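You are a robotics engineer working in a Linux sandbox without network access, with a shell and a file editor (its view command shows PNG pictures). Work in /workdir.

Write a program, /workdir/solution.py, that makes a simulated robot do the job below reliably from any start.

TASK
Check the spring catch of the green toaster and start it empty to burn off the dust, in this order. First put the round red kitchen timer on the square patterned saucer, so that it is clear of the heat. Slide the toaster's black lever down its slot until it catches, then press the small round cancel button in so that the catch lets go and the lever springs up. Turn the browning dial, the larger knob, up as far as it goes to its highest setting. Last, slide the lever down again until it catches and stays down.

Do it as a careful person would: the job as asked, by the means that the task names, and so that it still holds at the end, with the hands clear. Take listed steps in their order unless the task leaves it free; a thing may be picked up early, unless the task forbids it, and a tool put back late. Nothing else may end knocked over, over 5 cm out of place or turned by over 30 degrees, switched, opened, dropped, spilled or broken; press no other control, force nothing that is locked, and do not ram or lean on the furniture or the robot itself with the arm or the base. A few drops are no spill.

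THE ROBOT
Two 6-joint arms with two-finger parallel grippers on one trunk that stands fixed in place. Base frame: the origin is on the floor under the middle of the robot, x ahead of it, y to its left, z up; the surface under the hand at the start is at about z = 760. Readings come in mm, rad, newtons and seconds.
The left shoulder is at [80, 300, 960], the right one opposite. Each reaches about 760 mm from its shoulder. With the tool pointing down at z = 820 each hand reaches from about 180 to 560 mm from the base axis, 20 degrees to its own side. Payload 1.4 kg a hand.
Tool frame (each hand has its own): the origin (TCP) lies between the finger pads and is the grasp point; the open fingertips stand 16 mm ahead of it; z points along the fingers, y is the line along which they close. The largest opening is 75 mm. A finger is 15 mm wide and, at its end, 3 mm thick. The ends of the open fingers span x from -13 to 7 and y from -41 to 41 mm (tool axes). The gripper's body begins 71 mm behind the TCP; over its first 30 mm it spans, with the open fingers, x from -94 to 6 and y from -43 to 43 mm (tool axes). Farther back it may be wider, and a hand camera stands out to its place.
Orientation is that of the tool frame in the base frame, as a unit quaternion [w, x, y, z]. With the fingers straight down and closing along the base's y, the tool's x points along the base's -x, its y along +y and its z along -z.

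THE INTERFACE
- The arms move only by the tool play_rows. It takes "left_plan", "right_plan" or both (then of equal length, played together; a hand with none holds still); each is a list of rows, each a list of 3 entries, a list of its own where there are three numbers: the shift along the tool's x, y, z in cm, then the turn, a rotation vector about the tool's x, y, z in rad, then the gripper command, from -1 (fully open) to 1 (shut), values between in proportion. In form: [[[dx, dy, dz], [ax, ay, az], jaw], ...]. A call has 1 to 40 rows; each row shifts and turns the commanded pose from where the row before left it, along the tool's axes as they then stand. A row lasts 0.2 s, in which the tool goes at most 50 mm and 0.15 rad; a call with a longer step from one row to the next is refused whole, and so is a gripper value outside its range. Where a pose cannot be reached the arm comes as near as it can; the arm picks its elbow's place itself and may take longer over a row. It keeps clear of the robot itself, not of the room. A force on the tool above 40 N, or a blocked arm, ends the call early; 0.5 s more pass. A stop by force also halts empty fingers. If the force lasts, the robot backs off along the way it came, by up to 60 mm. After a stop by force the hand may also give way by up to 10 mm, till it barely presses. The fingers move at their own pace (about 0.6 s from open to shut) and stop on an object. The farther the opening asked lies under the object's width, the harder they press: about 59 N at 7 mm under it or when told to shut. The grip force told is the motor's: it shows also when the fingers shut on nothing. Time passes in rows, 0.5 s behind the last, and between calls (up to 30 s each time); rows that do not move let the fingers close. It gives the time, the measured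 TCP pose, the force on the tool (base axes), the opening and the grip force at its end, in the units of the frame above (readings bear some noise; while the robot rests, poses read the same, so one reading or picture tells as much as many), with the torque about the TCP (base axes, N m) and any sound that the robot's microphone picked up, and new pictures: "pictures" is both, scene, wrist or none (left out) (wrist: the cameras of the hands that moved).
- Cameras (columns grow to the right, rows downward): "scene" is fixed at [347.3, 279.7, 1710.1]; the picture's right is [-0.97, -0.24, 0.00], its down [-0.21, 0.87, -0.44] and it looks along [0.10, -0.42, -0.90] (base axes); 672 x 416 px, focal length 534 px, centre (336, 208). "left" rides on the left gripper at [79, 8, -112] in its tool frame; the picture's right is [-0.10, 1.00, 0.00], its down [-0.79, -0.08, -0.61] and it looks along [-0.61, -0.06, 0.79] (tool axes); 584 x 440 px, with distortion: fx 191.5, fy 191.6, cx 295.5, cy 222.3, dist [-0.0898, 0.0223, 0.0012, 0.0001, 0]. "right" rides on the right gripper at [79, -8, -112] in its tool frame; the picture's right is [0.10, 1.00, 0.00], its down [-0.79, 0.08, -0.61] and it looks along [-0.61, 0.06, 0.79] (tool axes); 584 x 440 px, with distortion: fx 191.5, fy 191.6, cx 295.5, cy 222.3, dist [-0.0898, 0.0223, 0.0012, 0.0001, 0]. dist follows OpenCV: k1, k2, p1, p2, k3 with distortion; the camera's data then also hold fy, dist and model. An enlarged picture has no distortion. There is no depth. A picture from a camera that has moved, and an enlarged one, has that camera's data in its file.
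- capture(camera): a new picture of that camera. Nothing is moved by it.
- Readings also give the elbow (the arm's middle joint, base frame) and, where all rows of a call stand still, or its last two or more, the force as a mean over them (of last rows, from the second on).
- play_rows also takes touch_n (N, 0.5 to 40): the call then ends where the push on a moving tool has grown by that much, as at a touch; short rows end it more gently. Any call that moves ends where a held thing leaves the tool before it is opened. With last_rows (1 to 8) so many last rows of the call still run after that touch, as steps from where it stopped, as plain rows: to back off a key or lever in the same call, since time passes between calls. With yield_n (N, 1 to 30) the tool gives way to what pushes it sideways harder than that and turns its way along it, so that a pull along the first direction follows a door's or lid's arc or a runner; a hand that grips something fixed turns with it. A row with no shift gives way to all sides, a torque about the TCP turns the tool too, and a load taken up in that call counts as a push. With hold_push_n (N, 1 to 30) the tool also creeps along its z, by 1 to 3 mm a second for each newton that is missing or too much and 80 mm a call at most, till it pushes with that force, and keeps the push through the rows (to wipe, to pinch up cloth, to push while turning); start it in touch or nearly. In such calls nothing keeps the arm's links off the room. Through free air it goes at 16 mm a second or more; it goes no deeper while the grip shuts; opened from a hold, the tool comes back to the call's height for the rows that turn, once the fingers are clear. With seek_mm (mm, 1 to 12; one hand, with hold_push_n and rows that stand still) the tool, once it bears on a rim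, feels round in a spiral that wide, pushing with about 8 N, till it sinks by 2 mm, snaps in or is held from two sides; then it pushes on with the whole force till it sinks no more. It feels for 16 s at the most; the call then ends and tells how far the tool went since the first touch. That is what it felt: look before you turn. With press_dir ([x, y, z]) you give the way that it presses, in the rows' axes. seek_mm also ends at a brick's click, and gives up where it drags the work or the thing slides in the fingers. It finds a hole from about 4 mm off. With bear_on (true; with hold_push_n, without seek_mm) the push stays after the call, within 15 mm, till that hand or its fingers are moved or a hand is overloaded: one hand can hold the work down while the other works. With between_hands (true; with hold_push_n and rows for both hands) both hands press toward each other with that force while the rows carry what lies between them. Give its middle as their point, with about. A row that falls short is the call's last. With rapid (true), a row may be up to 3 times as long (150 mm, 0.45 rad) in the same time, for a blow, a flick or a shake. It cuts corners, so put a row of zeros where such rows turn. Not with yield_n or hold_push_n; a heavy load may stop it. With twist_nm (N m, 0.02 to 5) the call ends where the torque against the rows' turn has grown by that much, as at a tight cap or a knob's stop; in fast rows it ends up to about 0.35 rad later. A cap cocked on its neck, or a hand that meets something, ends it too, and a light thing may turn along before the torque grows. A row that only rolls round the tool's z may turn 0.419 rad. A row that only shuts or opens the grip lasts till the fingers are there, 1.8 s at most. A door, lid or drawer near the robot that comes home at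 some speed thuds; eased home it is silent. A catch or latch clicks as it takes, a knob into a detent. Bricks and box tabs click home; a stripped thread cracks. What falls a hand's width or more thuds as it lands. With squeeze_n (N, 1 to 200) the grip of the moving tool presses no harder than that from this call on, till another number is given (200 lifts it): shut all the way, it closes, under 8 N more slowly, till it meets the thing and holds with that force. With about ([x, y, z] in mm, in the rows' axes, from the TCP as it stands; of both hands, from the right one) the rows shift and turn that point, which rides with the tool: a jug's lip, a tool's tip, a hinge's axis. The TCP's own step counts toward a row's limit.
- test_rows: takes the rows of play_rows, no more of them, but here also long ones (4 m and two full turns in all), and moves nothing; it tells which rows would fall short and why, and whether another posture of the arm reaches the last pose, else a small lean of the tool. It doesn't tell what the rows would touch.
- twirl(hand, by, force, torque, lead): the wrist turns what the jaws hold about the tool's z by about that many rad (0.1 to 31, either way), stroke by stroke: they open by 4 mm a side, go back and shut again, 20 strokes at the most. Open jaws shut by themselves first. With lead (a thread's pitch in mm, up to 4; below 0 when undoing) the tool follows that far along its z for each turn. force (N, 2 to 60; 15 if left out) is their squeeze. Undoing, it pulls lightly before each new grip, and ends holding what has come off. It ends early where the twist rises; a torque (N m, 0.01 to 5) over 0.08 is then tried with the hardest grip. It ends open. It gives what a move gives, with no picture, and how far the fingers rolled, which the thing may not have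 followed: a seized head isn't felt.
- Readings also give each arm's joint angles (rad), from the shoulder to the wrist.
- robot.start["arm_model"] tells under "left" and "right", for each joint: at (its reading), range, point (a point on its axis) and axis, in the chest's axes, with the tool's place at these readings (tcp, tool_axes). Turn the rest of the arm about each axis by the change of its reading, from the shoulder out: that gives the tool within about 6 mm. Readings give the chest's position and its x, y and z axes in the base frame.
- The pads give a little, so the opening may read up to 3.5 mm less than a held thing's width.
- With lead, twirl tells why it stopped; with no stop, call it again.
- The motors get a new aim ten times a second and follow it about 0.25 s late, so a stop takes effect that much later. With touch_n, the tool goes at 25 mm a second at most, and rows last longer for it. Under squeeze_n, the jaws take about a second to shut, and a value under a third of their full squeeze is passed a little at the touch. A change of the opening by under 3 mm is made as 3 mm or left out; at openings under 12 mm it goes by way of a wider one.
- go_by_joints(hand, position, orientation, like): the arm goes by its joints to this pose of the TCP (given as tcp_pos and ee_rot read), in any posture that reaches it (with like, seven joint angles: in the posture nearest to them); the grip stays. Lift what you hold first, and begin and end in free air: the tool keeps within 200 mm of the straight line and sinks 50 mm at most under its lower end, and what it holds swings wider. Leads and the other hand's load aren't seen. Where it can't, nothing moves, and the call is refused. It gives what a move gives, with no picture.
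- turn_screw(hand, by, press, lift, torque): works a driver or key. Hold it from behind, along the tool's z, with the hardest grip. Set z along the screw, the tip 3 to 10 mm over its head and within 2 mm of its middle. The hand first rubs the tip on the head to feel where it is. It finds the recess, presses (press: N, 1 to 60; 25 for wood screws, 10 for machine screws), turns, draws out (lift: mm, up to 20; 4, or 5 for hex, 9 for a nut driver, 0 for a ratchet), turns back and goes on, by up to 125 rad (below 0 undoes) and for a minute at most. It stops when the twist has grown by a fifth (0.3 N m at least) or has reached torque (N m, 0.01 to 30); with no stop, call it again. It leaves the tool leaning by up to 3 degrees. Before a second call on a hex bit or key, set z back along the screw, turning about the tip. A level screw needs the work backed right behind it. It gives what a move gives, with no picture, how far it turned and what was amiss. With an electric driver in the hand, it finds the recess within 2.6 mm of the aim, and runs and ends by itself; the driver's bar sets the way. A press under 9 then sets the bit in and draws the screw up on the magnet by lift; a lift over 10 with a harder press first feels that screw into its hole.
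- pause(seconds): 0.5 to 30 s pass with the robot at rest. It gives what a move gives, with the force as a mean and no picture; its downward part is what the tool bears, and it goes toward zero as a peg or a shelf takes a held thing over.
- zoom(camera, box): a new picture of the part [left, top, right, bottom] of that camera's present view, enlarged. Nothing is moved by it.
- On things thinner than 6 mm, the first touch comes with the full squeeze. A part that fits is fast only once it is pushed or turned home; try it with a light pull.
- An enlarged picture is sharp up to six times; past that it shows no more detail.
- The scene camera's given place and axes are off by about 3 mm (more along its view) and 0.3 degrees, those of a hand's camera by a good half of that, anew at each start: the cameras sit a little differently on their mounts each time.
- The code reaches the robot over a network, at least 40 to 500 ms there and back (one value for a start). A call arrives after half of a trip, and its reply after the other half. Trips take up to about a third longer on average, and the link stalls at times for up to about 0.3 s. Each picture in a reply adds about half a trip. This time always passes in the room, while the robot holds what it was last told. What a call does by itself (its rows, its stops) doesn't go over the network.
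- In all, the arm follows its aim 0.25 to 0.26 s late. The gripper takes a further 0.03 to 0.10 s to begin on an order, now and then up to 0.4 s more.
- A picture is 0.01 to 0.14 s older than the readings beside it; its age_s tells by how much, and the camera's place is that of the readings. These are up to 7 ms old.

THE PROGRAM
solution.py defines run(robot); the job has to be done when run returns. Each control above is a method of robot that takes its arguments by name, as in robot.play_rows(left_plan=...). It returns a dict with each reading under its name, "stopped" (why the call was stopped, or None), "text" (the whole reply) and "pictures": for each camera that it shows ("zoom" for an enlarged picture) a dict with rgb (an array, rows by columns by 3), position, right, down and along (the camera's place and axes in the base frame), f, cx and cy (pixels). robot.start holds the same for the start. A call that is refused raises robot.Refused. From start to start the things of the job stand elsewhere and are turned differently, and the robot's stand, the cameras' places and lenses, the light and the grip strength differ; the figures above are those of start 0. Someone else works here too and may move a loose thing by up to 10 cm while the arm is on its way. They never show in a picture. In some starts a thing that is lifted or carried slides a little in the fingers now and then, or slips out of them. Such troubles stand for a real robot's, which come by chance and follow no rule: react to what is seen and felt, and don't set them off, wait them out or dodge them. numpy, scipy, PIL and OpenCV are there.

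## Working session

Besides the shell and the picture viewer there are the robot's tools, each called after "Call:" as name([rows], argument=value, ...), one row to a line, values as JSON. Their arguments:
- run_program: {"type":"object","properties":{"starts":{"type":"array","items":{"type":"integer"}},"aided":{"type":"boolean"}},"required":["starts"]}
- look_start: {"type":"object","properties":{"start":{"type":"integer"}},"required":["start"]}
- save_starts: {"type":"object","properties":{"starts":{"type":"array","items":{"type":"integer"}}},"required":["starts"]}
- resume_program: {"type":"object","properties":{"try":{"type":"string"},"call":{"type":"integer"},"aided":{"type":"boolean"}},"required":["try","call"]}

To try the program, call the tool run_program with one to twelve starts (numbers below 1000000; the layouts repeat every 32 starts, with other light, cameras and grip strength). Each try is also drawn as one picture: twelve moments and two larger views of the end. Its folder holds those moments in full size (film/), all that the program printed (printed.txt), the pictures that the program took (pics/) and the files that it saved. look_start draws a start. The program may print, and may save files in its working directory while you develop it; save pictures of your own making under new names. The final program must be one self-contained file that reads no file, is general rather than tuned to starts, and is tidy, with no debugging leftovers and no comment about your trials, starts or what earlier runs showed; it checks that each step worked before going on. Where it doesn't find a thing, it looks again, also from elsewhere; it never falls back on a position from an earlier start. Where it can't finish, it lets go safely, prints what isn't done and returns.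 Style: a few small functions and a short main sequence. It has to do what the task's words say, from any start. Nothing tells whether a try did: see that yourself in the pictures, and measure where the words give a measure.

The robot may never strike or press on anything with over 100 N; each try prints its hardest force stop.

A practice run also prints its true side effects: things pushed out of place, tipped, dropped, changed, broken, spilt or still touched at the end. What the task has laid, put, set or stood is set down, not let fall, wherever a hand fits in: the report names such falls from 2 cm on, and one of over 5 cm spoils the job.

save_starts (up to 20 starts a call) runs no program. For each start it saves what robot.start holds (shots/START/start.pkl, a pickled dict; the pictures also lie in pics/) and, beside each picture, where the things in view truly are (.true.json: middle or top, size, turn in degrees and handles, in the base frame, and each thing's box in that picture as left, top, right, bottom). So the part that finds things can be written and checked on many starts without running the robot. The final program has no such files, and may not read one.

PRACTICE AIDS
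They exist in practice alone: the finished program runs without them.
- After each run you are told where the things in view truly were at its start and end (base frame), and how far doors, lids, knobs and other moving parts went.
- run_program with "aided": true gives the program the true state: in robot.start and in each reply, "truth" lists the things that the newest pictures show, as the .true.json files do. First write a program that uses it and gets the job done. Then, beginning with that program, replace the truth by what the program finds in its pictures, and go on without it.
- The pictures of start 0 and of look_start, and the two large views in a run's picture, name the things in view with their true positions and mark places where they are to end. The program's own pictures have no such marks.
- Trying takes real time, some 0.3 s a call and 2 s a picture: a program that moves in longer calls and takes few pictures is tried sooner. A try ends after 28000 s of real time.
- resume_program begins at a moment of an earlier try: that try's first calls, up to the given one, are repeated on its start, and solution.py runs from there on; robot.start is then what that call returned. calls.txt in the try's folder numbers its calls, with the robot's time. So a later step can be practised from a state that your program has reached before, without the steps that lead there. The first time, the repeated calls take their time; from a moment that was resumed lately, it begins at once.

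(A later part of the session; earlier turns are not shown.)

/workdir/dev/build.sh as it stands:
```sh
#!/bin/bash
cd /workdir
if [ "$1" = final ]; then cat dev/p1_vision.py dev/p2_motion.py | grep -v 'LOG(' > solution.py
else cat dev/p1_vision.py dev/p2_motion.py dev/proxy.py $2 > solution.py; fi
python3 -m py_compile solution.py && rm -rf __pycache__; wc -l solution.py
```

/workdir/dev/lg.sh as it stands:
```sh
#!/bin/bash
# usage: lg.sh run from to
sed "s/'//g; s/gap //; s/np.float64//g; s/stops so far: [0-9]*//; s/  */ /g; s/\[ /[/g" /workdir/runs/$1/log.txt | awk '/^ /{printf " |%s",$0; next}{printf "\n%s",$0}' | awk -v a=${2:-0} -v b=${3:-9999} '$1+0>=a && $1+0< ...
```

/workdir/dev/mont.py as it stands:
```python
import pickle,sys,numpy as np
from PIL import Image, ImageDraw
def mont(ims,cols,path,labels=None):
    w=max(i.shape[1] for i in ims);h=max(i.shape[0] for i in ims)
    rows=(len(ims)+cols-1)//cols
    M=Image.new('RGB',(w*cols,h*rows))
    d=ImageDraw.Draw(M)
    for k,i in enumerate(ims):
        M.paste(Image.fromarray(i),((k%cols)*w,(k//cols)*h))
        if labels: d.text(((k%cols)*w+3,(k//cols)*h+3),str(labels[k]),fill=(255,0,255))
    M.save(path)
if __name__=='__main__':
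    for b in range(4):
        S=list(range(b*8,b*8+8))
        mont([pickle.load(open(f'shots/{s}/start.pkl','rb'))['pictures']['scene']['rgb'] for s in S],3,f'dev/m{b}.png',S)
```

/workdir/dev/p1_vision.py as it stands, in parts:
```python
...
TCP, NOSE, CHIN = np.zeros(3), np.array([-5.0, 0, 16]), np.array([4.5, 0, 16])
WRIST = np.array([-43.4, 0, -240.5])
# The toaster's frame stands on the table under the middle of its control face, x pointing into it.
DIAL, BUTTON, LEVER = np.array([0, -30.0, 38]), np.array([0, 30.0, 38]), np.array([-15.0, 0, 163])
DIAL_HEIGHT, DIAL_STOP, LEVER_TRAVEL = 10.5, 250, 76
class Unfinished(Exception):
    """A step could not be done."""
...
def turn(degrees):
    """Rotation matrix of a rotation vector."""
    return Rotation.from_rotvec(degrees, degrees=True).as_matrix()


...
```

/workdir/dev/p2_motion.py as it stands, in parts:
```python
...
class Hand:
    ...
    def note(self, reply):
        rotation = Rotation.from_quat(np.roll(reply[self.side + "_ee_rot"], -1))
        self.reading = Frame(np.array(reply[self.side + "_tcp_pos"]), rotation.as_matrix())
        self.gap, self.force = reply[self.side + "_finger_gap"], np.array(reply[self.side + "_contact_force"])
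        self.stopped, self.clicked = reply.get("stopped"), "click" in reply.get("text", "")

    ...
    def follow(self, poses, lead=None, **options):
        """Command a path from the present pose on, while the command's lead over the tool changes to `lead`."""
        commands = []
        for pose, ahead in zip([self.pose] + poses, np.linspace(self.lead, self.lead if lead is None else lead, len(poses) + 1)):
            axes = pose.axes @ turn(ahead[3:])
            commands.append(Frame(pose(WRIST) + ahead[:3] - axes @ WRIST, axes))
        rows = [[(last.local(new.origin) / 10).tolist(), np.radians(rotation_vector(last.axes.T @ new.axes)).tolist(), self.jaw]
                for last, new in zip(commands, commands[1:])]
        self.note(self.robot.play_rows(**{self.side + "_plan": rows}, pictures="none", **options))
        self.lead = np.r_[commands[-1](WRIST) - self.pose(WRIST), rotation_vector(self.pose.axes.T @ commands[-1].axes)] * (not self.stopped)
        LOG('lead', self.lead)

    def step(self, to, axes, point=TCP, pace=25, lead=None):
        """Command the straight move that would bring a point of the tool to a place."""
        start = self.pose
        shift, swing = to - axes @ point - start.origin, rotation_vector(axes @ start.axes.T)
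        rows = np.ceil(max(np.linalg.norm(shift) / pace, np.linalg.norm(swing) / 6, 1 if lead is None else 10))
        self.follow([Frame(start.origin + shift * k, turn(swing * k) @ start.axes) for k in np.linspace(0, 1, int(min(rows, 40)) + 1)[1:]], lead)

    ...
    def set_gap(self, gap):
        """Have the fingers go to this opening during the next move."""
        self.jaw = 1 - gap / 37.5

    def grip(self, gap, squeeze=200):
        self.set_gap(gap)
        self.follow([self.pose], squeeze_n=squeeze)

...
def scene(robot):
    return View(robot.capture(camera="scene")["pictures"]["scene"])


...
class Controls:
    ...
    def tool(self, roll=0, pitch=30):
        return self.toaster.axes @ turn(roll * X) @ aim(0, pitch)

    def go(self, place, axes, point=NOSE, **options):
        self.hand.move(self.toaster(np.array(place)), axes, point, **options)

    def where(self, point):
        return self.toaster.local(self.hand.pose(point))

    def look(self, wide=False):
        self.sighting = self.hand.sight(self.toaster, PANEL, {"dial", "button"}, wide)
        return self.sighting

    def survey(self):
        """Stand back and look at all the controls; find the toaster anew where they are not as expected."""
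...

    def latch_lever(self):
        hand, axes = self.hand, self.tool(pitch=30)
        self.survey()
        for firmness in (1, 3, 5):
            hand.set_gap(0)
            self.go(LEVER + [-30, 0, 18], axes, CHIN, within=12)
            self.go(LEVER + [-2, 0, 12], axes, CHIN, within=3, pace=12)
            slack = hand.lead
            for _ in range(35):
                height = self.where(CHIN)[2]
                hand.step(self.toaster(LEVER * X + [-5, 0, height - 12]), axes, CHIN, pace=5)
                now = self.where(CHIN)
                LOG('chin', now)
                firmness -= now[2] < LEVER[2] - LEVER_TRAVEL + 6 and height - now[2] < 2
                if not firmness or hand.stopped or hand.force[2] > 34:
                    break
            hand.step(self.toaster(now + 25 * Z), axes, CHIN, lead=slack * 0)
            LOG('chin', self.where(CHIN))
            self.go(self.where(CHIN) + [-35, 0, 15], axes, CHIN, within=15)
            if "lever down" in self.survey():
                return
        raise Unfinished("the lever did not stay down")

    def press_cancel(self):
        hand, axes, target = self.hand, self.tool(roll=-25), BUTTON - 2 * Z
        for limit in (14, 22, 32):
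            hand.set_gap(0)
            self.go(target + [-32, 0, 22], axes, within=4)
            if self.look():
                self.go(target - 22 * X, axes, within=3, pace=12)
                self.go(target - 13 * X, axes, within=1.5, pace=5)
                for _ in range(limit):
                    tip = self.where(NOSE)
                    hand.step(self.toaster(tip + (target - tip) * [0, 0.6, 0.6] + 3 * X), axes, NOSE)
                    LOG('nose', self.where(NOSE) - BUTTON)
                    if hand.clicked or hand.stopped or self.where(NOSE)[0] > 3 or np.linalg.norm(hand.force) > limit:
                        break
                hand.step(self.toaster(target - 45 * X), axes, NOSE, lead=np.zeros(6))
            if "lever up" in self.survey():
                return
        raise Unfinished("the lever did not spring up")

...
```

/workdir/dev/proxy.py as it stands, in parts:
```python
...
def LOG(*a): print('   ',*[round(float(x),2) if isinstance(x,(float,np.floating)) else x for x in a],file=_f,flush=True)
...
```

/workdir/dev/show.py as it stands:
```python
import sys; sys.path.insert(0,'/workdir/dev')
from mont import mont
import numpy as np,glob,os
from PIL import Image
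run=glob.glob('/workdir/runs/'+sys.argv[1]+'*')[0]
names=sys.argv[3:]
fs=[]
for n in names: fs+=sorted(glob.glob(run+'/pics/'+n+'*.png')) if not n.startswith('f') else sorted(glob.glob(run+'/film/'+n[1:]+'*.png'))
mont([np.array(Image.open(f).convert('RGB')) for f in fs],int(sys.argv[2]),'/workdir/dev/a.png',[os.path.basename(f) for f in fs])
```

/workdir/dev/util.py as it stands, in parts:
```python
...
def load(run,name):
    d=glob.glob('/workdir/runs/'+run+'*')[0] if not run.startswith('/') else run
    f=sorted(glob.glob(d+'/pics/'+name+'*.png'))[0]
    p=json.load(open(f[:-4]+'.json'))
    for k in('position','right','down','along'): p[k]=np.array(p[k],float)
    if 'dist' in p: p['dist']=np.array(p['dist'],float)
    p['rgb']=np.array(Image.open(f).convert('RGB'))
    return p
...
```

```bash
cd /workdir; dev/lg.sh 010_start0 0 110 220; ls runs/009_start0 runs/009_start0/film
```

```text
 | === pitch 40
1 t2.4 r 9 [493.2 -291.7 828.6] F [0.7 0.5 2.6] 0.0  | lead [-1.2 2.6 -3.7 0.2 0.4 -0.1]
2 t3.5 r 3 [487.4 -289.1 816.3] F [0.4 -0.6 1.3] 0.0  | lead [-0.4 -0.3 -0.2 0.2 -0.2 0.1] | lag [0.2 -0.9 0.4]
3 t4.7 r 3 [487.6 -288.7 804.3] F [1.3 -0.5 1.9] 0.0  | lead [-1.1 -1. -0.8 0.3 -0.4 0.1] | lag [0.3 -2.2 0.3]
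4 t5.8 r 3 [486.4 -289.6 791.9] F [-0.5 -0.8 3.9] 0.0  | lead [0.7 -1.5 0. 0.3 -0.2 0. ] | lag [1.5 -2.6 0.7]
5 t7.1 r 3 [488.5 -289.6 784.1] F [-8.2 0. 7. ] 0.0  | lead [2. -2.4 -2.3 0.2 0.4 0.1] | lag [0.6 -3. -3.5]
6 t8.2 r 3 [492. -290.5 783.1] F [-10.6 -0.8 13.9] 0.0  | lead [3.5 -1.6 -8.2 0.2 2.2 -0.1] | lag [-3.7 -2.5 -14.3]
7 t9.4 r 3 [493.5 -289.2 782.3] F [-14.2 -1.4 18.4] 0.0  | lead [3.9 -2.4 -13.7 0.2 4.2 -0.1] | lag [-9.8 -3.3 -25. ]
8 t10.5 r 3 [495. -290.2 781.2] F [-18.3 0.3 24.7] 0.0  | lead [4. -2.3 -17.8 0.2 6.5 -0.2] | lag [-17.5 -3.1 -35.1]
9 t11.7 r 3 [495.1 -289.1 780.3] F [-21.7 -1. 29.4] 0.0  | lead [2.8 -2.4 -23. 0.3 8.4 -0.4] | lag [-25.7 -4.1 -44.9]
10 t13.0 r 3 [497.1 -287.2 784.4] F [-2.6 -0.9 3.8] 0.0 , the hardest at 41 N stopped in row 3 (right hand): the force on the tool passed its limit at 41 N (the readings are from after the stop); the commanded pose is no
11 t14.0 r 2 [483.7 -290. 809.1] F [0.2 0.2 -3.1] 0.0 , the hardest at 41 N  | lead [-1.3 -0.1 8.1 -0. -2.5 -0.1]
12 t14.7 r 1 [489.8 -290.2 821.7] F [0.8 0. -2.3] 0.0 , the hardest at 41 N  | lead [-1.6 -0.4 9.2 -0.2 -2.8 -0.1] | === pitch 60
13 t16.1 r 4 [502.5 -290.2 832.7] F [-3.2 -0.1 0.8] 0.0 , the hardest at 41 N  | lead [-1.9 -1.2 4.9 -0.4 -1.2 0. ]
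14 t16.8 r 1 [499.2 -289.7 829.4] F [-3.7 0.1 1.8] 0.0 , the hardest at 41 N  | lead [-1.8 -2.4 2.9 -0.6 -0.4 0.2]
15 t18.0 r 3 [492. -290.2 816.9] F [-1.6 0.9 2.5] 0.0 , the hardest at 41 N  | lead [-1.4 0.2 -0.2 0. -0.6 -0. ] | lag [0.9 0.2 0.6]
16 t19.2 r 3 [493.4 -289.3 806.5] F [3.1 -0.9 0.7] 0.0 , the hardest at 41 N  | lead [-1.8 0. -1.9 0.1 -0.5 0.1] | lag [0.4 -0.5 -1.1]
17 t20.4 r 3 [492.4 -290. 794.4] F [0.4 -0.1 2. ] 0.0 , the hardest at 41 N  | lead [-1.2 0.5 -1.7 0.2 -0.5 -0.1] | lag [0.9 -0.5 -1. ]
18 t21.6 r 3 [492.2 -290.1 782.3] F [-0.9 0.1 3. ] 0.0 , the hardest at 41 N  | lead [-0.5 1. -1.6 0.3 -0.5 -0.2] | lag [1.6 -0.4 -0.8]
19 t22.7 r 3 [492.1 -290. 781. ] F [-8.1 0.1 10.4] 0.0 , the hardest at 41 N  | lead [-0. 1.5 -12.4 0.4 -0.6 -0.3] | lag [2.4 -0.4 -11.5]
20 t23.9 r 3 [492.3 -290. 779.6] F [-9.8 0.7 19. ] 0.0 , the hardest at 41 N  | lead [0.2 1.4 -23.2 0.4 -0.7 -0.5] | lag [3. -0.4 -22.1]
21 t25.0 r 3 [492.2 -289.4 778.3] F [-15.1 -0.7 26.1] 0.0 , the hardest at 41 N  | lead [0.5 0.8 -34. 0.3 -0.8 -0.6] | lag [3.7 -1. -32.8]
22 t26.2 r 3 [490.7 -290.5 774. ] F [-18.1 0. 32.6] 0.0 , the hardest at 41 N  | lead [-0. 0.7 -42.7 0.2 -1.5 -0.8] | lag [5.9 -0.5 -40.5]
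23 t27.1 r 3 [488.5 -289.1 781.5] F [1.6 -0.1 6.7] 0.0 , the hardest at 41 N stopped in row 2 (right hand): the force on the tool passed its limit at 40 N (the readings are from after the stop); the commanded pose is now
24 t28.1 r 2 [492.5 -289.8 810.2] F [-0.2 -0.2 -2.5] 0.0 , the hardest at 41 N  | lead [1.6 -0.2 15.3 -0. -0.5 -0.1]
25 t28.8 r 1 [496.7 -290.7 826.4] F [-4.5 1.1 -1.6] 0.0 , the hardest at 41 N  | lead [1.8 0.4 15.4 -0.1 -0.2 -0.3] | === pitch 88
26 t30.4 r 5 [508.8 -290.1 837.1] F [-11. 0.2 -1. ] 0.0 , the hardest at 41 N  | lead [3.1 0.3 3.6 -0.1 1.3 -0.1]
27 t31.1 r 1 [506.4 -289.5 828.3] F [2.9 0.4 1.9] 0.0 , the hardest at 41 N  | lead [2.3 -0.8 1.2 -0.2 1.7 0.1]
28 t32.3 r 3 [498. -289.9 811.9] F [3.7 -0.4 0.5] 0.0 , the hardest at 41 N  | lead [-0.7 -0.2 4.9 0. -0.9 0.1] | lag [2.9 -0.1 4.4]
29 t33.5 r 3 [501.6 -289.8 804. ] F [-1.4 0.2 1.4] 0.0 , the hardest at 41 N  | lead [0.4 -0.3 0.6 -0. -0.4 0. ] | lag [2.3 -0.3 0.4]
30 t34.6 r 3 [501.9 -289.7 793.8] F [-0.9 0. 1.3] 0.0 , the hardest at 41 N  | lead [1.1 -0.1 -1.4 0.1 -0. -0. ] | lag [1.3 -0.6 -1.5]
31 t35.8 r 3 [501.7 -289.1 781. ] F [0.6 -0.1 1.7] 0.0 , the hardest at 41 N  | lead [2.1 -1. -0.9 0.1 0.4 -0. ] | lag [0.6 -1.5 -0.7]
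32 t36.9 r 3 [499.5 -290.2 775. ] F [-1. 0.6 4.8] 0.0 , the hardest at 41 N  | lead [1.4 -0.8 -6.6 0.1 -0.1 -0. ] | lag [2. -1.3 -6.7]
33 t38.1 r 3 [499.6 -290.4 773.9] F [-3.2 0.6 8.1] 0.0 , the hardest at 41 N  | lead [0.6 -0.4 -17.1 0.1 -0.7 -0. ] | lag [3.3 -0.9 -17.6]
34 t39.2 r 3 [499.9 -290.2 773.4] F [0.7 -0.1 13.1] 0.0 , the hardest at 41 N  | lead [-0.5 -0.2 -28.3 0.1 -1.2 -0. ] | lag [4.4 -0.7 -29. ]
35 t40.4 r 3 [500. -290. 772.1] F [-3.8 0. 17.5] 0.0 , the hardest at 41 N  | lead [-0.8 -0.2 -38.8 0.1 -1.4 -0. ] | lag [5.3 -0.7 -39.6]
36 t41.6 r 3 [500.1 -290.2 771.2] F [0.2 0.3 20.7] 0.0 , the hardest at 41 N  | lead [-0.2 -0. -49.8 0.1 -1.5 -0. ] | lag [6.2 -0.5 -50.7]
37 t42.7 r 3 [499.9 -290.2 770.3] F [-7.4 -0.1 25.1] 0.0 , the hardest at 41 N  | lead [-0.3 0.7 -60.8 0.2 -1.8 -0.1] | lag [7.2 -0.3 -61.8]
38 t43.9 r 3 [500.2 -289.5 769.5] F [-7.3 -0.3 29.3] 0.0 , the hardest at 41 N  | lead [-1.7 0.2 -71.6 0.2 -2.3 -0.1] | lag [8. -0.8 -72.9]
39 t45.0 r 3 [500.4 -290.2 767.9] F [-4.3 0.2 33.6] 0.0 , the hardest at 41 N  | lead [-4.8 1. -81.4 0.3 -3.1 -0.2] | lag [8.5 -0.6 -83.2]
40 t46.2 r 3 [498.6 -289.6 763.5] F [-4.3 0.8 34.8] 0.0 , the hardest at 41 N  | lead [-8. 1.1 -88.1 0.5 -4.5 -0.2] | lag [10.9 -1. -90.5]
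41 t47.4 r 3 [491.5 -289.6 774.8] F [-3.1 0.1 4.7] 0.0 , the hardest at 41 N stopped in row 3 (right hand): the arm was blocked (hand on something outside); the commanded pose is now the measured one stopped in row 3 (ri
42 t48.6 r 3 [505.1 -290.1 804.4] F [-1.5 -0.7 -2.3] 0.0 , the hardest at 41 N  | lead [-0.9 0.7 21.7 0.1 0.1 -0.1]
43 t49.3 r 1 [504.4 -290.8 828.2] F [3.6 -0.1 -2.9] 0.0 , the hardest at 41 N  | lead [-0.1 2. 19.5 0.2 0.4 -0.2]
44 t51.5 r 8 [496.7 -290.3 803.4] F [3.4 -0.2 -0.7] 0.0 , the hardest at 41 N  | lead [-4.3 0.6 16.4 -0.1 0.9 0.1] | === hold 10
45 t56.0 r 20 [507.1 -290.3 783.1] F [-7.8 -0.4 11.9] 0.0 , the hardest at 41 N  | lead [-2. 0.8 48.3 -0.1 5. -0.2] | === hold 20
46 t60.6 r 20 [517.3 -290. 781.5] F [-14.6 -0.7 21.9] 0.0 , the hardest at 41 N  | lead [-2.2 0.9 60.3 -0. 8.4 -0.3] | === hold 28
47 t65.1 r 20 [517.4 -290.3 780.6] F [-19.4 -1.3 29.9] 0.0 , the hardest at 41 N  | lead [-2.6 1.2 60.9 -0. 8.3 -0.3]
48 t66.3 r 3 [475.6 -290.3 784.9] F [4.7 -0.1 -1.5] 0.0 , the hardest at 41 N  | lead [-4.4 0.2 86.9 -0.3 3.3 -0. ]
49 t67.3 r 2 [478.1 -289.3 814.6] F [-0.6 -0.3 -1.9] 0.0 , the hardest at 41 N  | lead [-1.3 0.2 88.5 -0.1 0.5 0.1]
50 t68.0 r 1 [487.5 -289.7 821.9] F [-2.9 -1.1 -1.3] 0.0 , the hardest at 41 N  | lead [0.3 0.2 89.1 -0. 0. 0.3]
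runs/009_start0:
calls.txt
film
film.png
log.txt
pics
printed.txt
solution.py

runs/009_start0/film:
00_0s.png
01_12s.png
02_27s.png
03_33s.png
04_44s.png
05_68s.png
06_84s.png
07_110s.png
08_132s.png
09_166s.png
10_195s.png
11_239s.png
```

View /workdir/runs/009_start0/film.png

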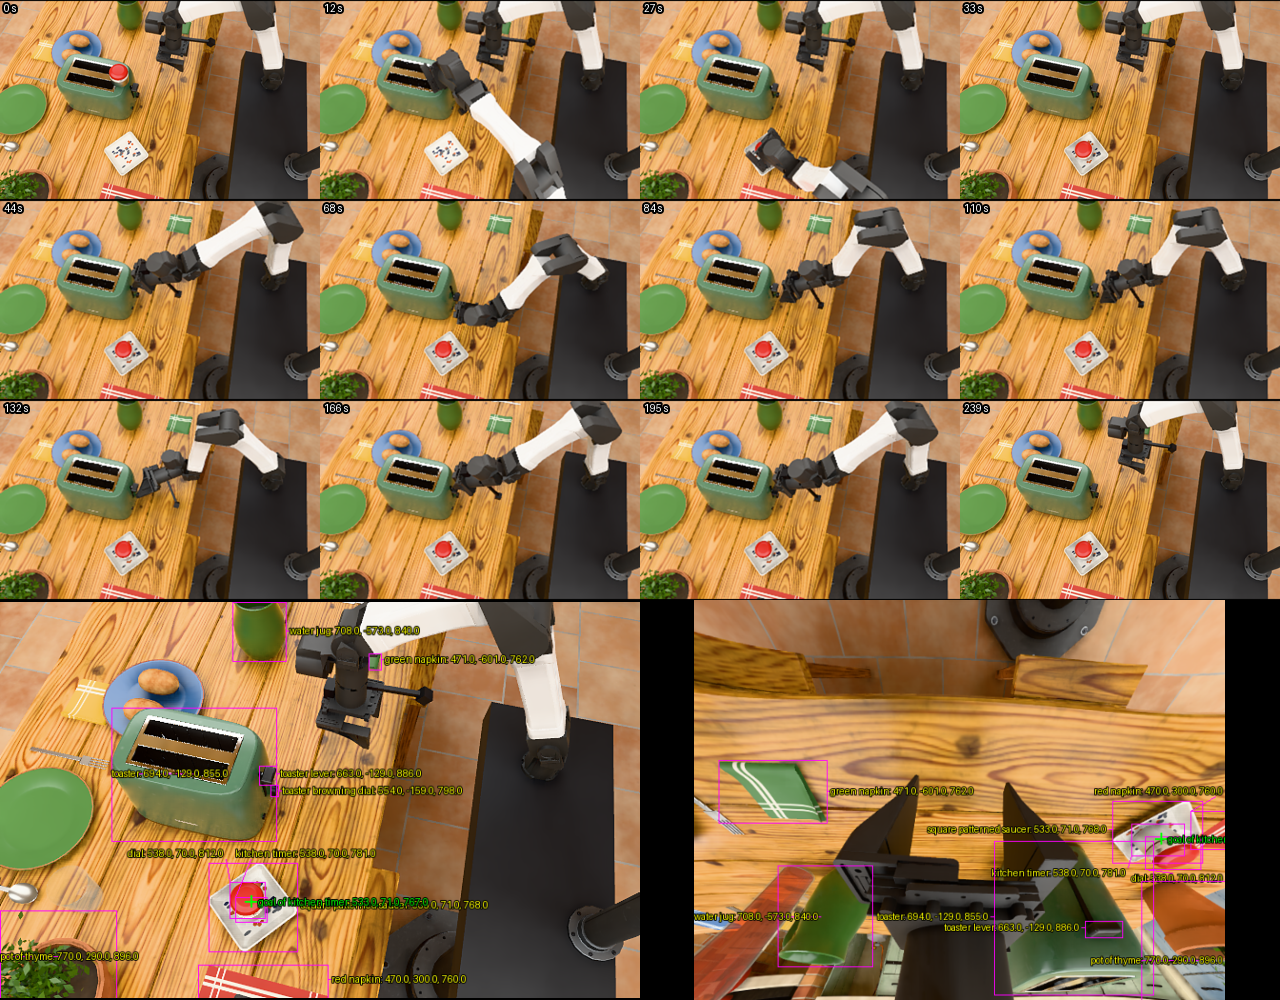

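```bash
cd /workdir; python3 dev/show.py 009_start0 4 '*zoom'; python3 - <<'E'
import pickle,json,glob
f=glob.glob('shots/0/pics/*scene.true.json')[0]
print(json.dumps(json.load(open(f)))[:2500])
s=pickle.load(open('shots/0/start.pkl','rb'))
print(s['arm_model']['right'])
E
```

```text
{"time_s": 0.0, "things": [{"name": "kitchen timer", "centre": [593.0, -130.0, 967.0], "size": [62.0, 62.0, 34.0], "yaw": 91.0, "tilt": 2, "foot_top_z": [948.0, 985.0], "box": [231, 156, 271, 181]}, {"name": "square patterned saucer", "centre": [533.0, 71.0, 768.0], "size": [125.0, 125.0, 16.0], "yaw": -129.0, "tilt": 0, "foot_top_z": [760.0, 776.0], "box": [219, 274, 312, 367]}, {"name": "toaster lever", "centre": [661.0, -130.0, 886.0], "handles": [[542.0, -130.0, 923.0]], "moves": "slides", "axis": [0.0, 0.0, -1.0], "now": -0.0, "shut_open": [0.0, 76.0], "box": [275, 172, 292, 192]}, {"name": "toaster cancel button", "centre": [555.0, -100.0, 798.0], "handles": [[553.0, -100.0, 798.0]], "moves": "slides", "axis": [1.0, 0.0, 0.0], "now": -0.0, "shut_open": [0.0, 2.0]}, {"name": "toaster browning dial", "centre": [552.0, -160.0, 798.0], "handles": [[551.0, -160.0, 798.0]], "moves": "turns", "axis": [1.0, 0.0, 0.0], "pivot": [557.0, -160.0, 798.0], "now": 100.0, "shut_open": [0.0, 250.0], "box": [285, 191, 294, 204]}, {"name": "red napkin", "centre": [470.0, 300.0, 760.0], "corners": [[360.0, 410.0, 760.0], [360.0, 190.0, 760.0], [580.0, 190.0, 760.0], [580.0, 410.0, 760.0]], "top_z": 760.0, "own_corners": [[580.0, 190.0, 760.0], [580.0, 410.0, 760.0], [360.0, 410.0, 760.0], [360.0, 190.0, 760.0]], "lies_open": 1.0, "box": [208, 381, 344, 416]}, {"name": "dial", "centre": [592.0, -131.0, 997.0], "moves": "turns", "axis": [0.04, 0.0, -1.0], "pivot": [593.0, -130.0, 989.0], "now": 0.0, "shut_open":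 [0.0, 355.0], "box": [229, 132, 270, 172]}, {"name": "green napkin", "centre": [471.0, -601.0, 762.0], "corners": [[415.0, -545.0, 761.0], [415.0, -654.0, 760.0], [524.0, -655.0, 760.0], [525.0, -545.0, 760.0]], "top_z": 771.0, "own_corners": [[524.0, -655.0, 760.0], [525.0, -654.0, 761.0], [524.0, -653.0, 761.0], [521.0, -655.0, 762.0]], "lies_open": 0.26, "box": [382, 42, 403, 71]}, {"name": "toaster", "centre": [692.0, -130.0, 855.0], "size": [170.0, 270.0, 190.0], "yaw": -90.0, "tilt": 0, "foot_top_z": [760.0, 950.0], "box": [119, 111, 291, 251]}, {"name": "pot of thyme", "centre": [770.0, 290.0, 896.0], "size": [153.0, 149.0, 272.0], "yaw": 77.0, "tilt": 0, "foot_top_z": [760.0, 1031.0], "box": [0, 324, 122, 416]}, {"name": "water jug", "centre": [708.0, -573.0, 840.0], "size": [168.0, 114.0, 161.0], "yaw": -70.0, "tilt": 0, "foot_top_z": [760.0, 921.0], "handles": [[734.0, -644.0, 860.0]], "box": [244, 0, 300, 62]}]}
{'at': [-0.00436, 0.4653, 0.0, 1.62717, 1.04231, 1.57673, -0.00506], 'range': [[-2.58309, 3.01942], [-1.53589, 2.05949], [0.0, 0.0], [0.03491, 3.05433], [-1.53589, 1.53589], [0.03491, 3.10669], [-2.05949, 2.05949]], 'point': [[60.0, -300.0, -40.9], [80.0, -300.1, 0.0], [80.0, -300.1, 0.0], [198.4, -300.6, 235.9], [440.8, -301.6, 165.9], [480.8, -301.8, 92.2], [441.5, -301.9, 56.6]], 'axis': [[0.0, 0.0, 1.0], [0.0044, 1.0, 0.0], [0.0, 0.0, 0.0], [0.0044, 1.0, 0.0], [0.0044, 1.0, 0.0], [-1.0, 0.0044, -0.007], [0.007, -0.0059, -1.0]], 'slides': [False, False, False, False, False, False, False], 'tcp': [398.4, -302.7, -74.7], 'tool_axes': [[-1.0, -0.0007, -0.007], [-0.0007, 1.0, -0.0059], [0.007, -0.0059, -1.0]]}
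```

```bash
cd /workdir; python3 - <<'E'
import re
p='dev/p2_motion.py'; s=open(p).read()
a=s.index("    def latch_lever(self):"); b=s.index("    def press_cancel(self):")
s=s[:a]+'''    def pull_lever(self, slant):
        """Push the gripped lever to the end of its slot. The soft wrist needs `slant` times that force inward."""
        hand, axes, slack = self.hand, self.hand.pose.axes, self.hand.lead
        bottom = self.where(NOSE)[2] - LEVER_TRAVEL
        for _ in range(25):
            tip, (inward, sideways, down) = self.where(NOSE), hand.force @ self.toaster.axes * [-1, -1, 1]
            hand.step(self.toaster(tip + [slant * down - inward, -sideways, -14]), axes, NOSE, pace=5)
            height = self.where(NOSE)[2]
            LOG('nose', self.where(NOSE), 'lag', hand.lead[:3] - slack[:3] - hand.pose.axes @ (turn(hand.lead[3:]) - turn(slack[3:])) @ WRIST)
            if hand.stopped or hand.force[2] > 32 or (height < bottom + 8 and height > tip[2] - 3):
                break
        hand.follow([hand.pose] * 6, slack)

    def latch_lever(self):
        hand, axes = self.hand, self.tool(pitch=40)
        self.survey()
        for slant in (0.45, 0.45, 0.6, 0.7):
            hand.set_gap(62)
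            self.go(LEVER - 30 * X, axes, within=4)
            if self.look():
                self.go(LEVER, axes, within=2.5, pace=8)
                hand.grip(0)
                LOG('nose', self.where(NOSE))
                if hand.gap > 25:
                    self.pull_lever(slant)
                hand.grip(62)
                self.go(self.where(NOSE) - 40 * X, axes, within=15)
            if "lever down" in self.survey():
                return
        raise Unfinished("the lever did not stay down")

'''+s[b:]
s=s.replace('''        commands = []
        for pose, ahead in zip([self.pose] + poses, np.linspace(self.lead, self.lead if lead is None else lead, len(poses) + 1)):''','''        lead, commands = self.lead if lead is None or self.stopped else lead, []
        for pose, ahead in zip([self.pose] + poses, np.linspace(self.lead, lead, len(poses) + 1)):''')
s=s.replace('''self.stopped, self.clicked = reply.get("stopped"), "click" in reply.get("text", "")''','''self.stopped, self.heard = reply.get("stopped"), "heard" in reply.get("text", "")''')
s=s.replace("hand.clicked","hand.heard")
s=s.replace('''                for _ in range(limit):
                    tip''','''                slack = hand.lead
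                for _ in range(limit):
                    tip''').replace("lead=np.zeros(6))","lead=slack)")
open(p,'w').write(s)
p='dev/p1_vision.py'; s=open(p).read()
s=s.replace("np.array([-15.0, 0, 163])","np.array([-8.0, 0, 156])")
open(p,'w').write(s)
E
dev/build.sh
```

```text
568 solution.py
```

Call:
run_program(starts=[0,11], aided=true)

```text
start 0: the program ran to its end; ended at 168 s after 150 calls; force stops 0; side effects: none; picture: runs/011_start0/film.png
truly, at the start (base frame, mm): kitchen timer middle [593.0, -130.0, 967.0], turned 91.0 degrees; square patterned saucer middle [533.0, 71.0, 768.0], turned -129.0 degrees; toaster lever middle [661.0, -130.0, 886.0], slid to -0.0 (shut 0.0, open 76.0); toaster cancel button middle [555.0, -100.0, 798.0], slid to -0.0 (shut 0.0, open 2.0); toaster browning dial middle [552.0, -160.0, 798.0], turned to 100.0 degrees (shut 0.0, open 250.0); red napkin middle [470.0, 300.0, 760.0], its own corners [[580.0, 190.0, 760.0], [580.0, 410.0, 760.0], [360.0, 410.0, 760.0], [360.0, 190.0, 760.0]], 100% lying open; dial middle [592.0, -131.0, 997.0], turned to 0.0 degrees (shut 0.0, open 355.0); green napkin middle [471.0, -601.0, 762.0], its own corners [[524.0, -655.0, 760.0], [525.0, -654.0, 761.0], [524.0, -653.0, 761.0], [521.0, -655.0, 762.0]], 26% lying open; toaster middle [692.0, -130.0, 855.0], turned -90.0 degrees; pot of thyme middle [770.0, 290.0, 896.0], turned 77.0 degrees; water jug middle [708.0, -573.0, 840.0], turned -70.0 degrees
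truly, at the end (base frame, mm): kitchen timer middle [539.0, 71.0, 781.0], turned 106.0 degrees; square patterned saucer middle [533.0, 71.0, 768.0], turned -129.0 degrees; toaster lever middle [661.0, -130.0, 811.0], slid to 75.4 (shut 0.0, open 76.0); toaster cancel button middle [555.0, -99.0, 798.0], slid to -0.0 (shut 0.0, open 2.0); toaster browning dial middle [551.0, -159.0, 798.0], turned to 250.0 degrees (shut 0.0, open 250.0); red napkin middle [470.0, 300.0, 760.0], its own corners [[580.0, 190.0, 760.0], [580.0, 410.0, 760.0], [360.0, 410.0, 760.0], [360.0, 190.0, 760.0]], 100% lying open; dial middle [539.0, 71.0, 812.0], turned to 0.1 degrees (shut 0.0, open 355.0); green napkin middle [471.0, -601.0, 762.0], its own corners [[524.0, -655.0, 760.0], [525.0, -654.0, 761.0], [524.0, -653.0, 761.0], [521.0, -655.0, 762.0]], 26% lying open; toaster middle [692.0, -130.0, 855.0], turned -90.0 degrees; pot of thyme middle [770.0, 290.0, 896.0], turned 77.0 degrees; water jug middle [708.0, -573.0, 840.0], turned -70.0 degrees
truly, parts that move: toaster lever slides from 0 (shut) to 76 (open) mm: -0 at the start, -0 to 75.9 on the way, 75.4 at the end; toaster cancel button slides from 0 (shut) to 2 (open) mm: -0 at the start, -0 to 0.7 on the way, -0 at the end; toaster browning dial turns from 0 (shut) to 250 (open) degrees: 100 at the start, 100 to 250 on the way, 250 at the end; dial turns from 0 (shut) to 355 (open) degrees: 0 at the start, 0 to 0.1 on the way, 0.1 at the end

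start 11: the program ran to its end; ended at 184 s after 169 calls; force stops 0; side effects: none; picture: runs/011_start11/film.png
truly, at the start (base frame, mm): kitchen timer middle [593.0, -80.0, 967.0], turned 91.0 degrees; square patterned saucer middle [651.0, 148.0, 768.0], turned -10.0 degrees; toaster lever middle [661.0, -80.0, 886.0], slid to -0.0 (shut 0.0, open 76.0); toaster cancel button middle [555.0, -50.0, 798.0], slid to -0.0 (shut 0.0, open 2.0); toaster browning dial middle [552.0, -110.0, 798.0], turned to 100.0 degrees (shut 0.0, open 250.0); red napkin middle [470.0, 350.0, 760.0], its own corners [[580.0, 240.0, 760.0], [580.0, 460.0, 760.0], [360.0, 460.0, 760.0], [360.0, 240.0, 760.0]], 100% lying open; green napkin middle [471.0, -551.0, 762.0], its own corners [[524.0, -605.0, 760.0], [525.0, -604.0, 761.0], [524.0, -603.0, 761.0], [521.0, -605.0, 762.0]], 26% lying open; dial middle [592.0, -81.0, 997.0], turned to 0.0 degrees (shut 0.0, open 355.0); toaster middle [692.0, -80.0, 855.0], turned -90.0 degrees; pot of thyme middle [770.0, 340.0, 896.0], turned 77.0 degrees; water jug middle [708.0, -523.0, 840.0], turned -70.0 degrees; table fork middle [481.0, -700.0, 761.0], turned 0.0 degrees
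truly, at the end (base frame, mm): kitchen timer middle [659.0, 151.0, 781.0], turned 113.0 degrees; square patterned saucer middle [651.0, 148.0, 768.0], turned -10.0 degrees; toaster lever middle [661.0, -79.0, 811.0], slid to 75.4 (shut 0.0, open 76.0); toaster cancel button middle [555.0, -49.0, 798.0], slid to -0.0 (shut 0.0, open 2.0); toaster browning dial middle [551.0, -109.0, 798.0], turned to 250.0 degrees (shut 0.0, open 250.0); red napkin middle [470.0, 350.0, 760.0], its own corners [[580.0, 240.0, 760.0], [580.0, 460.0, 760.0], [360.0, 460.0, 760.0], [360.0, 240.0, 760.0]], 100% lying open; green napkin middle [471.0, -551.0, 762.0], its own corners [[524.0, -605.0, 760.0], [525.0, -604.0, 761.0], [524.0, -603.0, 761.0], [521.0, -605.0, 762.0]], 26% lying open; dial middle [659.0, 151.0, 812.0], turned to 0.1 degrees (shut 0.0, open 355.0); pot of thyme middle [770.0, 340.0, 896.0], turned 77.0 degrees; water jug middle [708.0, -523.0, 840.0], turned -70.0 degrees; toaster middle [692.0, -80.0, 855.0], turned -90.0 degrees; table fork middle [481.0, -700.0, 761.0], turned 0.0 degrees
truly, parts that move: toaster lever slides from 0 (shut) to 76 (open) mm: -0 at the start, -0 to 76 on the way, 75.4 at the end; toaster cancel button slides from 0 (shut) to 2 (open) mm: -0 at the start, -0 to 1.3 on the way, -0 at the end; toaster browning dial turns from 0 (shut) to 250 (open) degrees: 100 at the start, 100 to 250 on the way, 250 at the end; dial turns from 0 (shut) to 355 (open) degrees: 0 at the start, 0 to 0.1 on the way, 0.1 at the end
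```

```bash
cd /workdir; dev/lg.sh 011_start0 34 58 260; echo; dev/lg.sh 011_start0 120 150 260
```

```text
34 zoom right  | sight [4.3 2.4 5.1 0.6 1.1 0.8] {dial: 94, button: 100, slot: 100, plinth: 100, lever up: 90, lever down: 0} total [-11.1 4.1 -13. ] [-0.2 1.4 2.2]
35 t38.0 r 2 [505.9 -124.9 936.7] F [-1.4 -0.9 -2. ] 62.0  | lead [3.5 2.2 -1.6 0. 0.3 0. ]
36 zoom right  | sight [5.5 0.7 0.3 0.1 1.2 -0.2] {dial: 95, button: 100, slot: 100, plinth: 100, lever up: 98, lever down: 0} total [-5.5 4.9 -12.7] [-0.1 2.7 2. ]
37 t39.5 r 4 [530.3 -125.1 935.6] F [-5. -1.2 -0.6] 62.0  | lead [3.1 2. -3. -0.2 0. -0.5]
38 t40.6 r 1 [530.7 -125. 935.7] F [-5.4 -1.9 -0.1] 33.5  | lead [2.7 2.6 -3.1 0. 0. -0.4] | nose [-8.4 -0.2 156.5]
39 t42.0 r 4 [530.1 -125.1 932.1] F [1.1 2.7 5.2] 33.5 lev=3.2  | lead [-0.4 1.5 -12.1 0.2 0.5 -0.3] | nose [-8.9 -0.2 153. ] lag [-4.8 -1.8 -10.4]
40 t43.2 r 3 [530.5 -125.1 926.6] F [-6.5 -1.3 7. ] 33.5 lev=7.5  | lead [4.7 5.3 -18.8 0.4 1.1 -0.4] | nose [-8.5 -0.2 147.6] lag [-1.8 1. -18.7]
41 t44.3 r 3 [530.2 -124.8 918.4] F [-4.4 -0.7 9. ] 33.5 lev=15.7  | lead [3.4 4.4 -23.1 0.6 1.6 -0.3] | nose [-8.8 0.1 139.3] lag [-4.8 -0.6 -24.3]
42 t45.5 r 3 [530.5 -124.6 906.7] F [-12.5 -4. 11.2] 33.5 lev=26.7  | lead [3.6 4.2 -24.5 0.8 1.9 -0.3] | nose [-8.6 0.3 127.6] lag [-5.4 -1.4 -26.4]
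43 t46.9 r 4 [530. -125. 898.6] F [-6.1 -0.8 11.3] 33.5 lev=34.6  | lead [0.8 1.6 -26.8 1. 3.2 -0.4] | nose [-8.9 -0.1 119.7] lag [-12.4 -5. -32.2]
44 t48.0 r 3 [529.7 -124.5 890.1] F [-13.7 -2.9 12.4] 33.5 lev=42.4  | lead [3.6 1.5 -29.2 1.3 4.2 -0.4] | nose [-9.3 0.4 111.2] lag [-13.2 -6.2 -37.1]
45 t49.4 r 4 [529.5 -124.3 882.5] F [-8.1 -1. 14.4] 33.5 lev=49.9  | lead [-0.9 -0.1 -32.5 1.6 5.2 -0.6] | nose [-9.5 0.6 103.6] lag [-21.2 -9.2 -43. ]
46 t50.6 r 3 [529.6 -124.3 857.7] F [-4.7 -0.1 10.4] 33.5 lev=75.4  | lead [-2.1 -0.1 -21.2 1.8 5.3 -0.6] | nose [-9.5 0.6 78.5] lag [-23. -10.2 -31.6]
47 t51.8 r 3 [529.7 -124.5 855.8] F [-8.9 -2.1 17.5] 33.5 lev=75.8  | lead [-1.9 1. -33. 2. 5.4 -0.7] | nose [-9.4 0.4 76.6] lag [-23.2 -10.1 -43.6]
48 t53.5 r 6 [530.5 -124.7 859.8] F [-9.7 -3.3 2.9] 33.5 lev=74.6  | lead [1.1 2.2 -7.8 -0.1 -0.2 -0.1]
49 t54.5 r 1 [530.9 -124.7 856.5] F [-6. -1.6 1.7] 62.4 lev=75.4  | lead [0.4 1.5 -4.8 -0.2 -0.3 -0.1]
50 t55.5 r 2 [496.1 -125.7 846.6] F [6.1 3.2 -1.9] 62.4  | lead [-6.5 2.9 3.6 -0.1 -0.8 0.3]
51 t56.6 r 3 [477. -123.3 916.6] F [5.9 2.4 -1.4] 75.0  | lead [-3.9 3.9 0.9 0.4 -0.5 -0.3]
52 zoom right  | sight [-3.5 -3.1 -3.5 -0.2 -2.2 0.3] {dial: 92, button: 100, slot: 83, plinth: 100, lever up: 0, lever down: 91} total [-9. 1.8 -16.2] [-0.4 0.5 2.3]
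53 t58.3 r 5 [509. -92.1 842.4] F [-5.3 -5. 3.5] 0.0  | lead [-2.9 4.4 -3. 0. -0.3 -0.5]
54 t59.1 r 1 [510.1 -90.8 838.6] F [-3. -3.5 1.7] 0.0  | lead [-3. 3.8 -3.1 -0.3 -0.2 -0.3]
55 zoom right  | sight [7.8 -1.5 3.1 -0.8 1.2 -0.5] {dial: 95, button: 100, slot: 80, plinth: 100, lever up: 0, lever down: 80} total [-1.2 0.3 -13.1] [-1.1 1.7 1.8]
56 t60.4 r 3 [515.1 -85.8 816.3] F [2.2 1.2 0.7] 0.0  | lead [-4.9 2.4 -6.1 -0.1 0.3 -0.7]
57 t61.2 r 1 [512.8 -86.8 812.1] F [-0.2 1.2 2.2] 0.0  | lead [-5.5 1.1 -5.6 -0. 0.4 -0.8]
58 t62.1 r 2 [516.2 -89.7 809.1] F [-4.1 -2.1 0. ] 0.0  | lead [-1.4 1.8 -2.9 0. 0.2 -0.5]

120 t135.8 r 10 [537.1 -154.8 809.5] F [1. -0.1 3.7] 23.2 dial=250.0  | lead [-3.1 0.9 -0.8 -1.5 -0.9 1.1]
121 t136.8 r 1 [538.6 -152.9 814.1] F [1. 0.7 1.5] 40.2  | lead [-2.7 1.9 -0.8 -0.4 -0.2 0.6]
122 t137.9 r 3 [521. -154.4 805.7] F [2.1 0.5 -2.2] 40.2  | lead [-3. 2.4 4. -0.4 -0.5 0.2]
123 t138.7 r 1 [521.1 -154.6 811.2] F [1.2 0.5 -0.8] 40.2  | lead [-2.5 2.8 4.6 -0.3 -0.5 -0. ]
124 t139.8 r 3 [518.4 -154.5 809.6] F [0.5 0. -3.1] 40.2  | lead [-0.7 5.3 5.8 0. -1. -0.3]
125 t140.6 r 1 [522. -154.6 811.9] F [-1.6 -1.1 -3.1] 40.2  | lead [-0.7 5.2 5.8 -0. -0.8 -0.1]
126 zoom right  | sight [-0.2 -0.5 0.1 -0.1 -0.1 -0.1] {dial: 100, button: 100, slot: 0, plinth: 100, lever up: 0, lever down: 0} total [-7.1 3.2 -13. ] [0.1 2. 0.4] | mark 252.5 1.8 0
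127 t141.7 r 2 [497.9 -152.3 828.1] F [3. -0.1 -3.4] 40.2  | lead [-2.9 3.7 5.5 0.1 -0.5 0.4]
128 t143.1 r 4 [475.9 -123.4 908.6] F [-1.4 -1.8 -3. ] 75.0  | lead [-0.2 5.9 8.4 0.4 -1. -0.1]
129 zoom right  | sight [-3. -1.3 -1.1 -0.3 -0.7 1.2] {dial: 91, button: 100, slot: 100, plinth: 100, lever up: 90, lever down: 0} total [-10.1 1.9 -14.1] [-0.3 1.3 1.6]
130 t144.2 r 2 [504.5 -121.1 945.9] F [-6.9 -2.3 -1.6] 62.0  | lead [4.8 4.5 2.3 0.4 0.2 0.4]
131 t145.0 r 1 [505.5 -121.7 937.3] F [-2.3 0.5 1. ] 62.0  | lead [5.4 3.6 1.9 0.2 0.3 0.3]
132 zoom right  | sight [4. 2.4 1.3 0.1 1.5 0.4] {dial: 95, button: 100, slot: 100, plinth: 100, lever up: 100, lever down: 0} total [-6.1 4.3 -12.8] [-0.2 2.8 2. ]
133 t146.5 r 4 [529.8 -125.4 935.5] F [-5.4 -2.8 -0.1] 62.0  | lead [5.4 4.8 0.2 0.2 -0.3 -0. ]
134 t147.5 r 1 [530.9 -124.5 935.9] F [-2.4 -1.4 0.3] 33.5  | lead [4.3 4.2 -0.2 0.2 -0.3 -0.2] | nose [-8.8 -0.2 156.5]
135 t148.6 r 3 [530.7 -124.6 933.2] F [-1.4 1. 5.9] 33.5 lev=2.0  | lead [3. 3.5 -10.8 0.4 -0. -0.1] | nose [-9. -0.3 153.8] lag [-2.1 -1.3 -11.3]
136 t149.8 r 3 [530.6 -124.5 925.9] F [-5.2 -1.4 9. ] 33.3 lev=8.5  | lead [6.9 5.6 -15.4 0.6 0.8 -0.1] | nose [-9. -0.2 146.7] lag [-0.7 -0.4 -17.9]
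137 t151.0 r 3 [530.9 -124.3 916.8] F [-10. -2.6 8.9] 33.5 lev=17.0  | lead [6.9 4.7 -18.9 0.8 1.2 -0.1] | nose [-8.8 0. 137.5] lag [-2.1 -1.9 -22.6]
138 t152.3 r 4 [530.3 -124.1 908.3] F [-6.9 -0.2 10.6] 33.5 lev=25.4  | lead [5.4 3.1 -21.1 1.1 2.3 -0.1] | nose [-9.3 0.2 129.2] lag [-7.5 -4.6 -28. ]
139 t153.5 r 3 [530.4 -124.1 898.7] F [-9.6 -3.5 11.1] 33.5 lev=34.5  | lead [5.9 3.6 -23.1 1.2 3.1 -0.1] | nose [-9.2 0.2 119.5] lag [-9.7 -4.7 -31.9]
140 t154.6 r 3 [530.1 -124.1 891. ] F [-10.5 -1. 13. ] 33.5 lev=41.8  | lead [4.7 1.2 -26.7 1.5 4. -0.1] | nose [-9.5 0.2 111.8] lag [-14. -8.2 -37.8]
141 t155.8 r 3 [530.1 -123.8 882.3] F [-9.8 -0.8 14. ] 33.5 lev=50.1  | lead [3.1 1.1 -29.2 1.8 4.9 -0.1] | nose [-9.5 0.5 103.1] lag [-18.8 -9.4 -42.6]
142 t157.2 r 3 [530. -123.1 857.7] F [-1.9 2.2 8.4] 33.6 lev=75.4  | lead [-0.2 -0.9 -18.4 1.6 4.9 -0.1] | nose [-9.7 1.1 78.3] lag [-22.3 -10.8 -31.5]
143 t158.3 r 3 [530. -123.2 855.6] F [-13.7 -5. 15.7] 33.5 lev=75.9  | lead [1.7 1.3 -30.3 1.6 4.9 -0.1] | nose [-9.7 1.1 76.2] lag [-20.4 -8.6 -43.4]
144 t160.1 r 6 [530.8 -123.8 859.7] F [-10.3 -3.8 2.4] 33.6 lev=74.7  | lead [2.6 3.1 -5. -0.2 -0.5 0.1]
145 t161.0 r 1 [532.4 -122.7 859.5] F [-5.1 -1.9 2.2] 61.6 lev=75.4  | lead [1.9 2.8 -4.1 -0. -0.3 -0.1]
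146 t162.0 r 2 [497. -123.2 849.5] F [6.9 3. -1.5] 61.6  | lead [-3.8 3. 4.9 -0. -0.6 0.1]
147 t163.2 r 3 [478.4 -122.8 914. ] F [3.7 1.7 -2.9] 74.6  | lead [-1.9 3.9 5. 0.5 -0.2 -0.4]
148 zoom right  | sight [-2.4 -3.3 -3.1 -0.2 -2.3 0.5] {dial: 92, button: 100, slot: 83, plinth: 100, lever up: 0, lever down: 91} total [-8.5 1. -16. ] [-0.4 0.5 2.5]
149 t164.8 r 5 [419.8 -120.4 952.2] F [1.9 1.4 -1. ] 74.6  | lead [-1.7 0.3 5. 0.5 0.1 0.1]
150 t167.5 r 10 [386. -301.2 885.5] F [-7. 1.5 -0.7] 74.6  | lead [11.7 -3.4 4.6 -0.1 0.3 -0.1]
```

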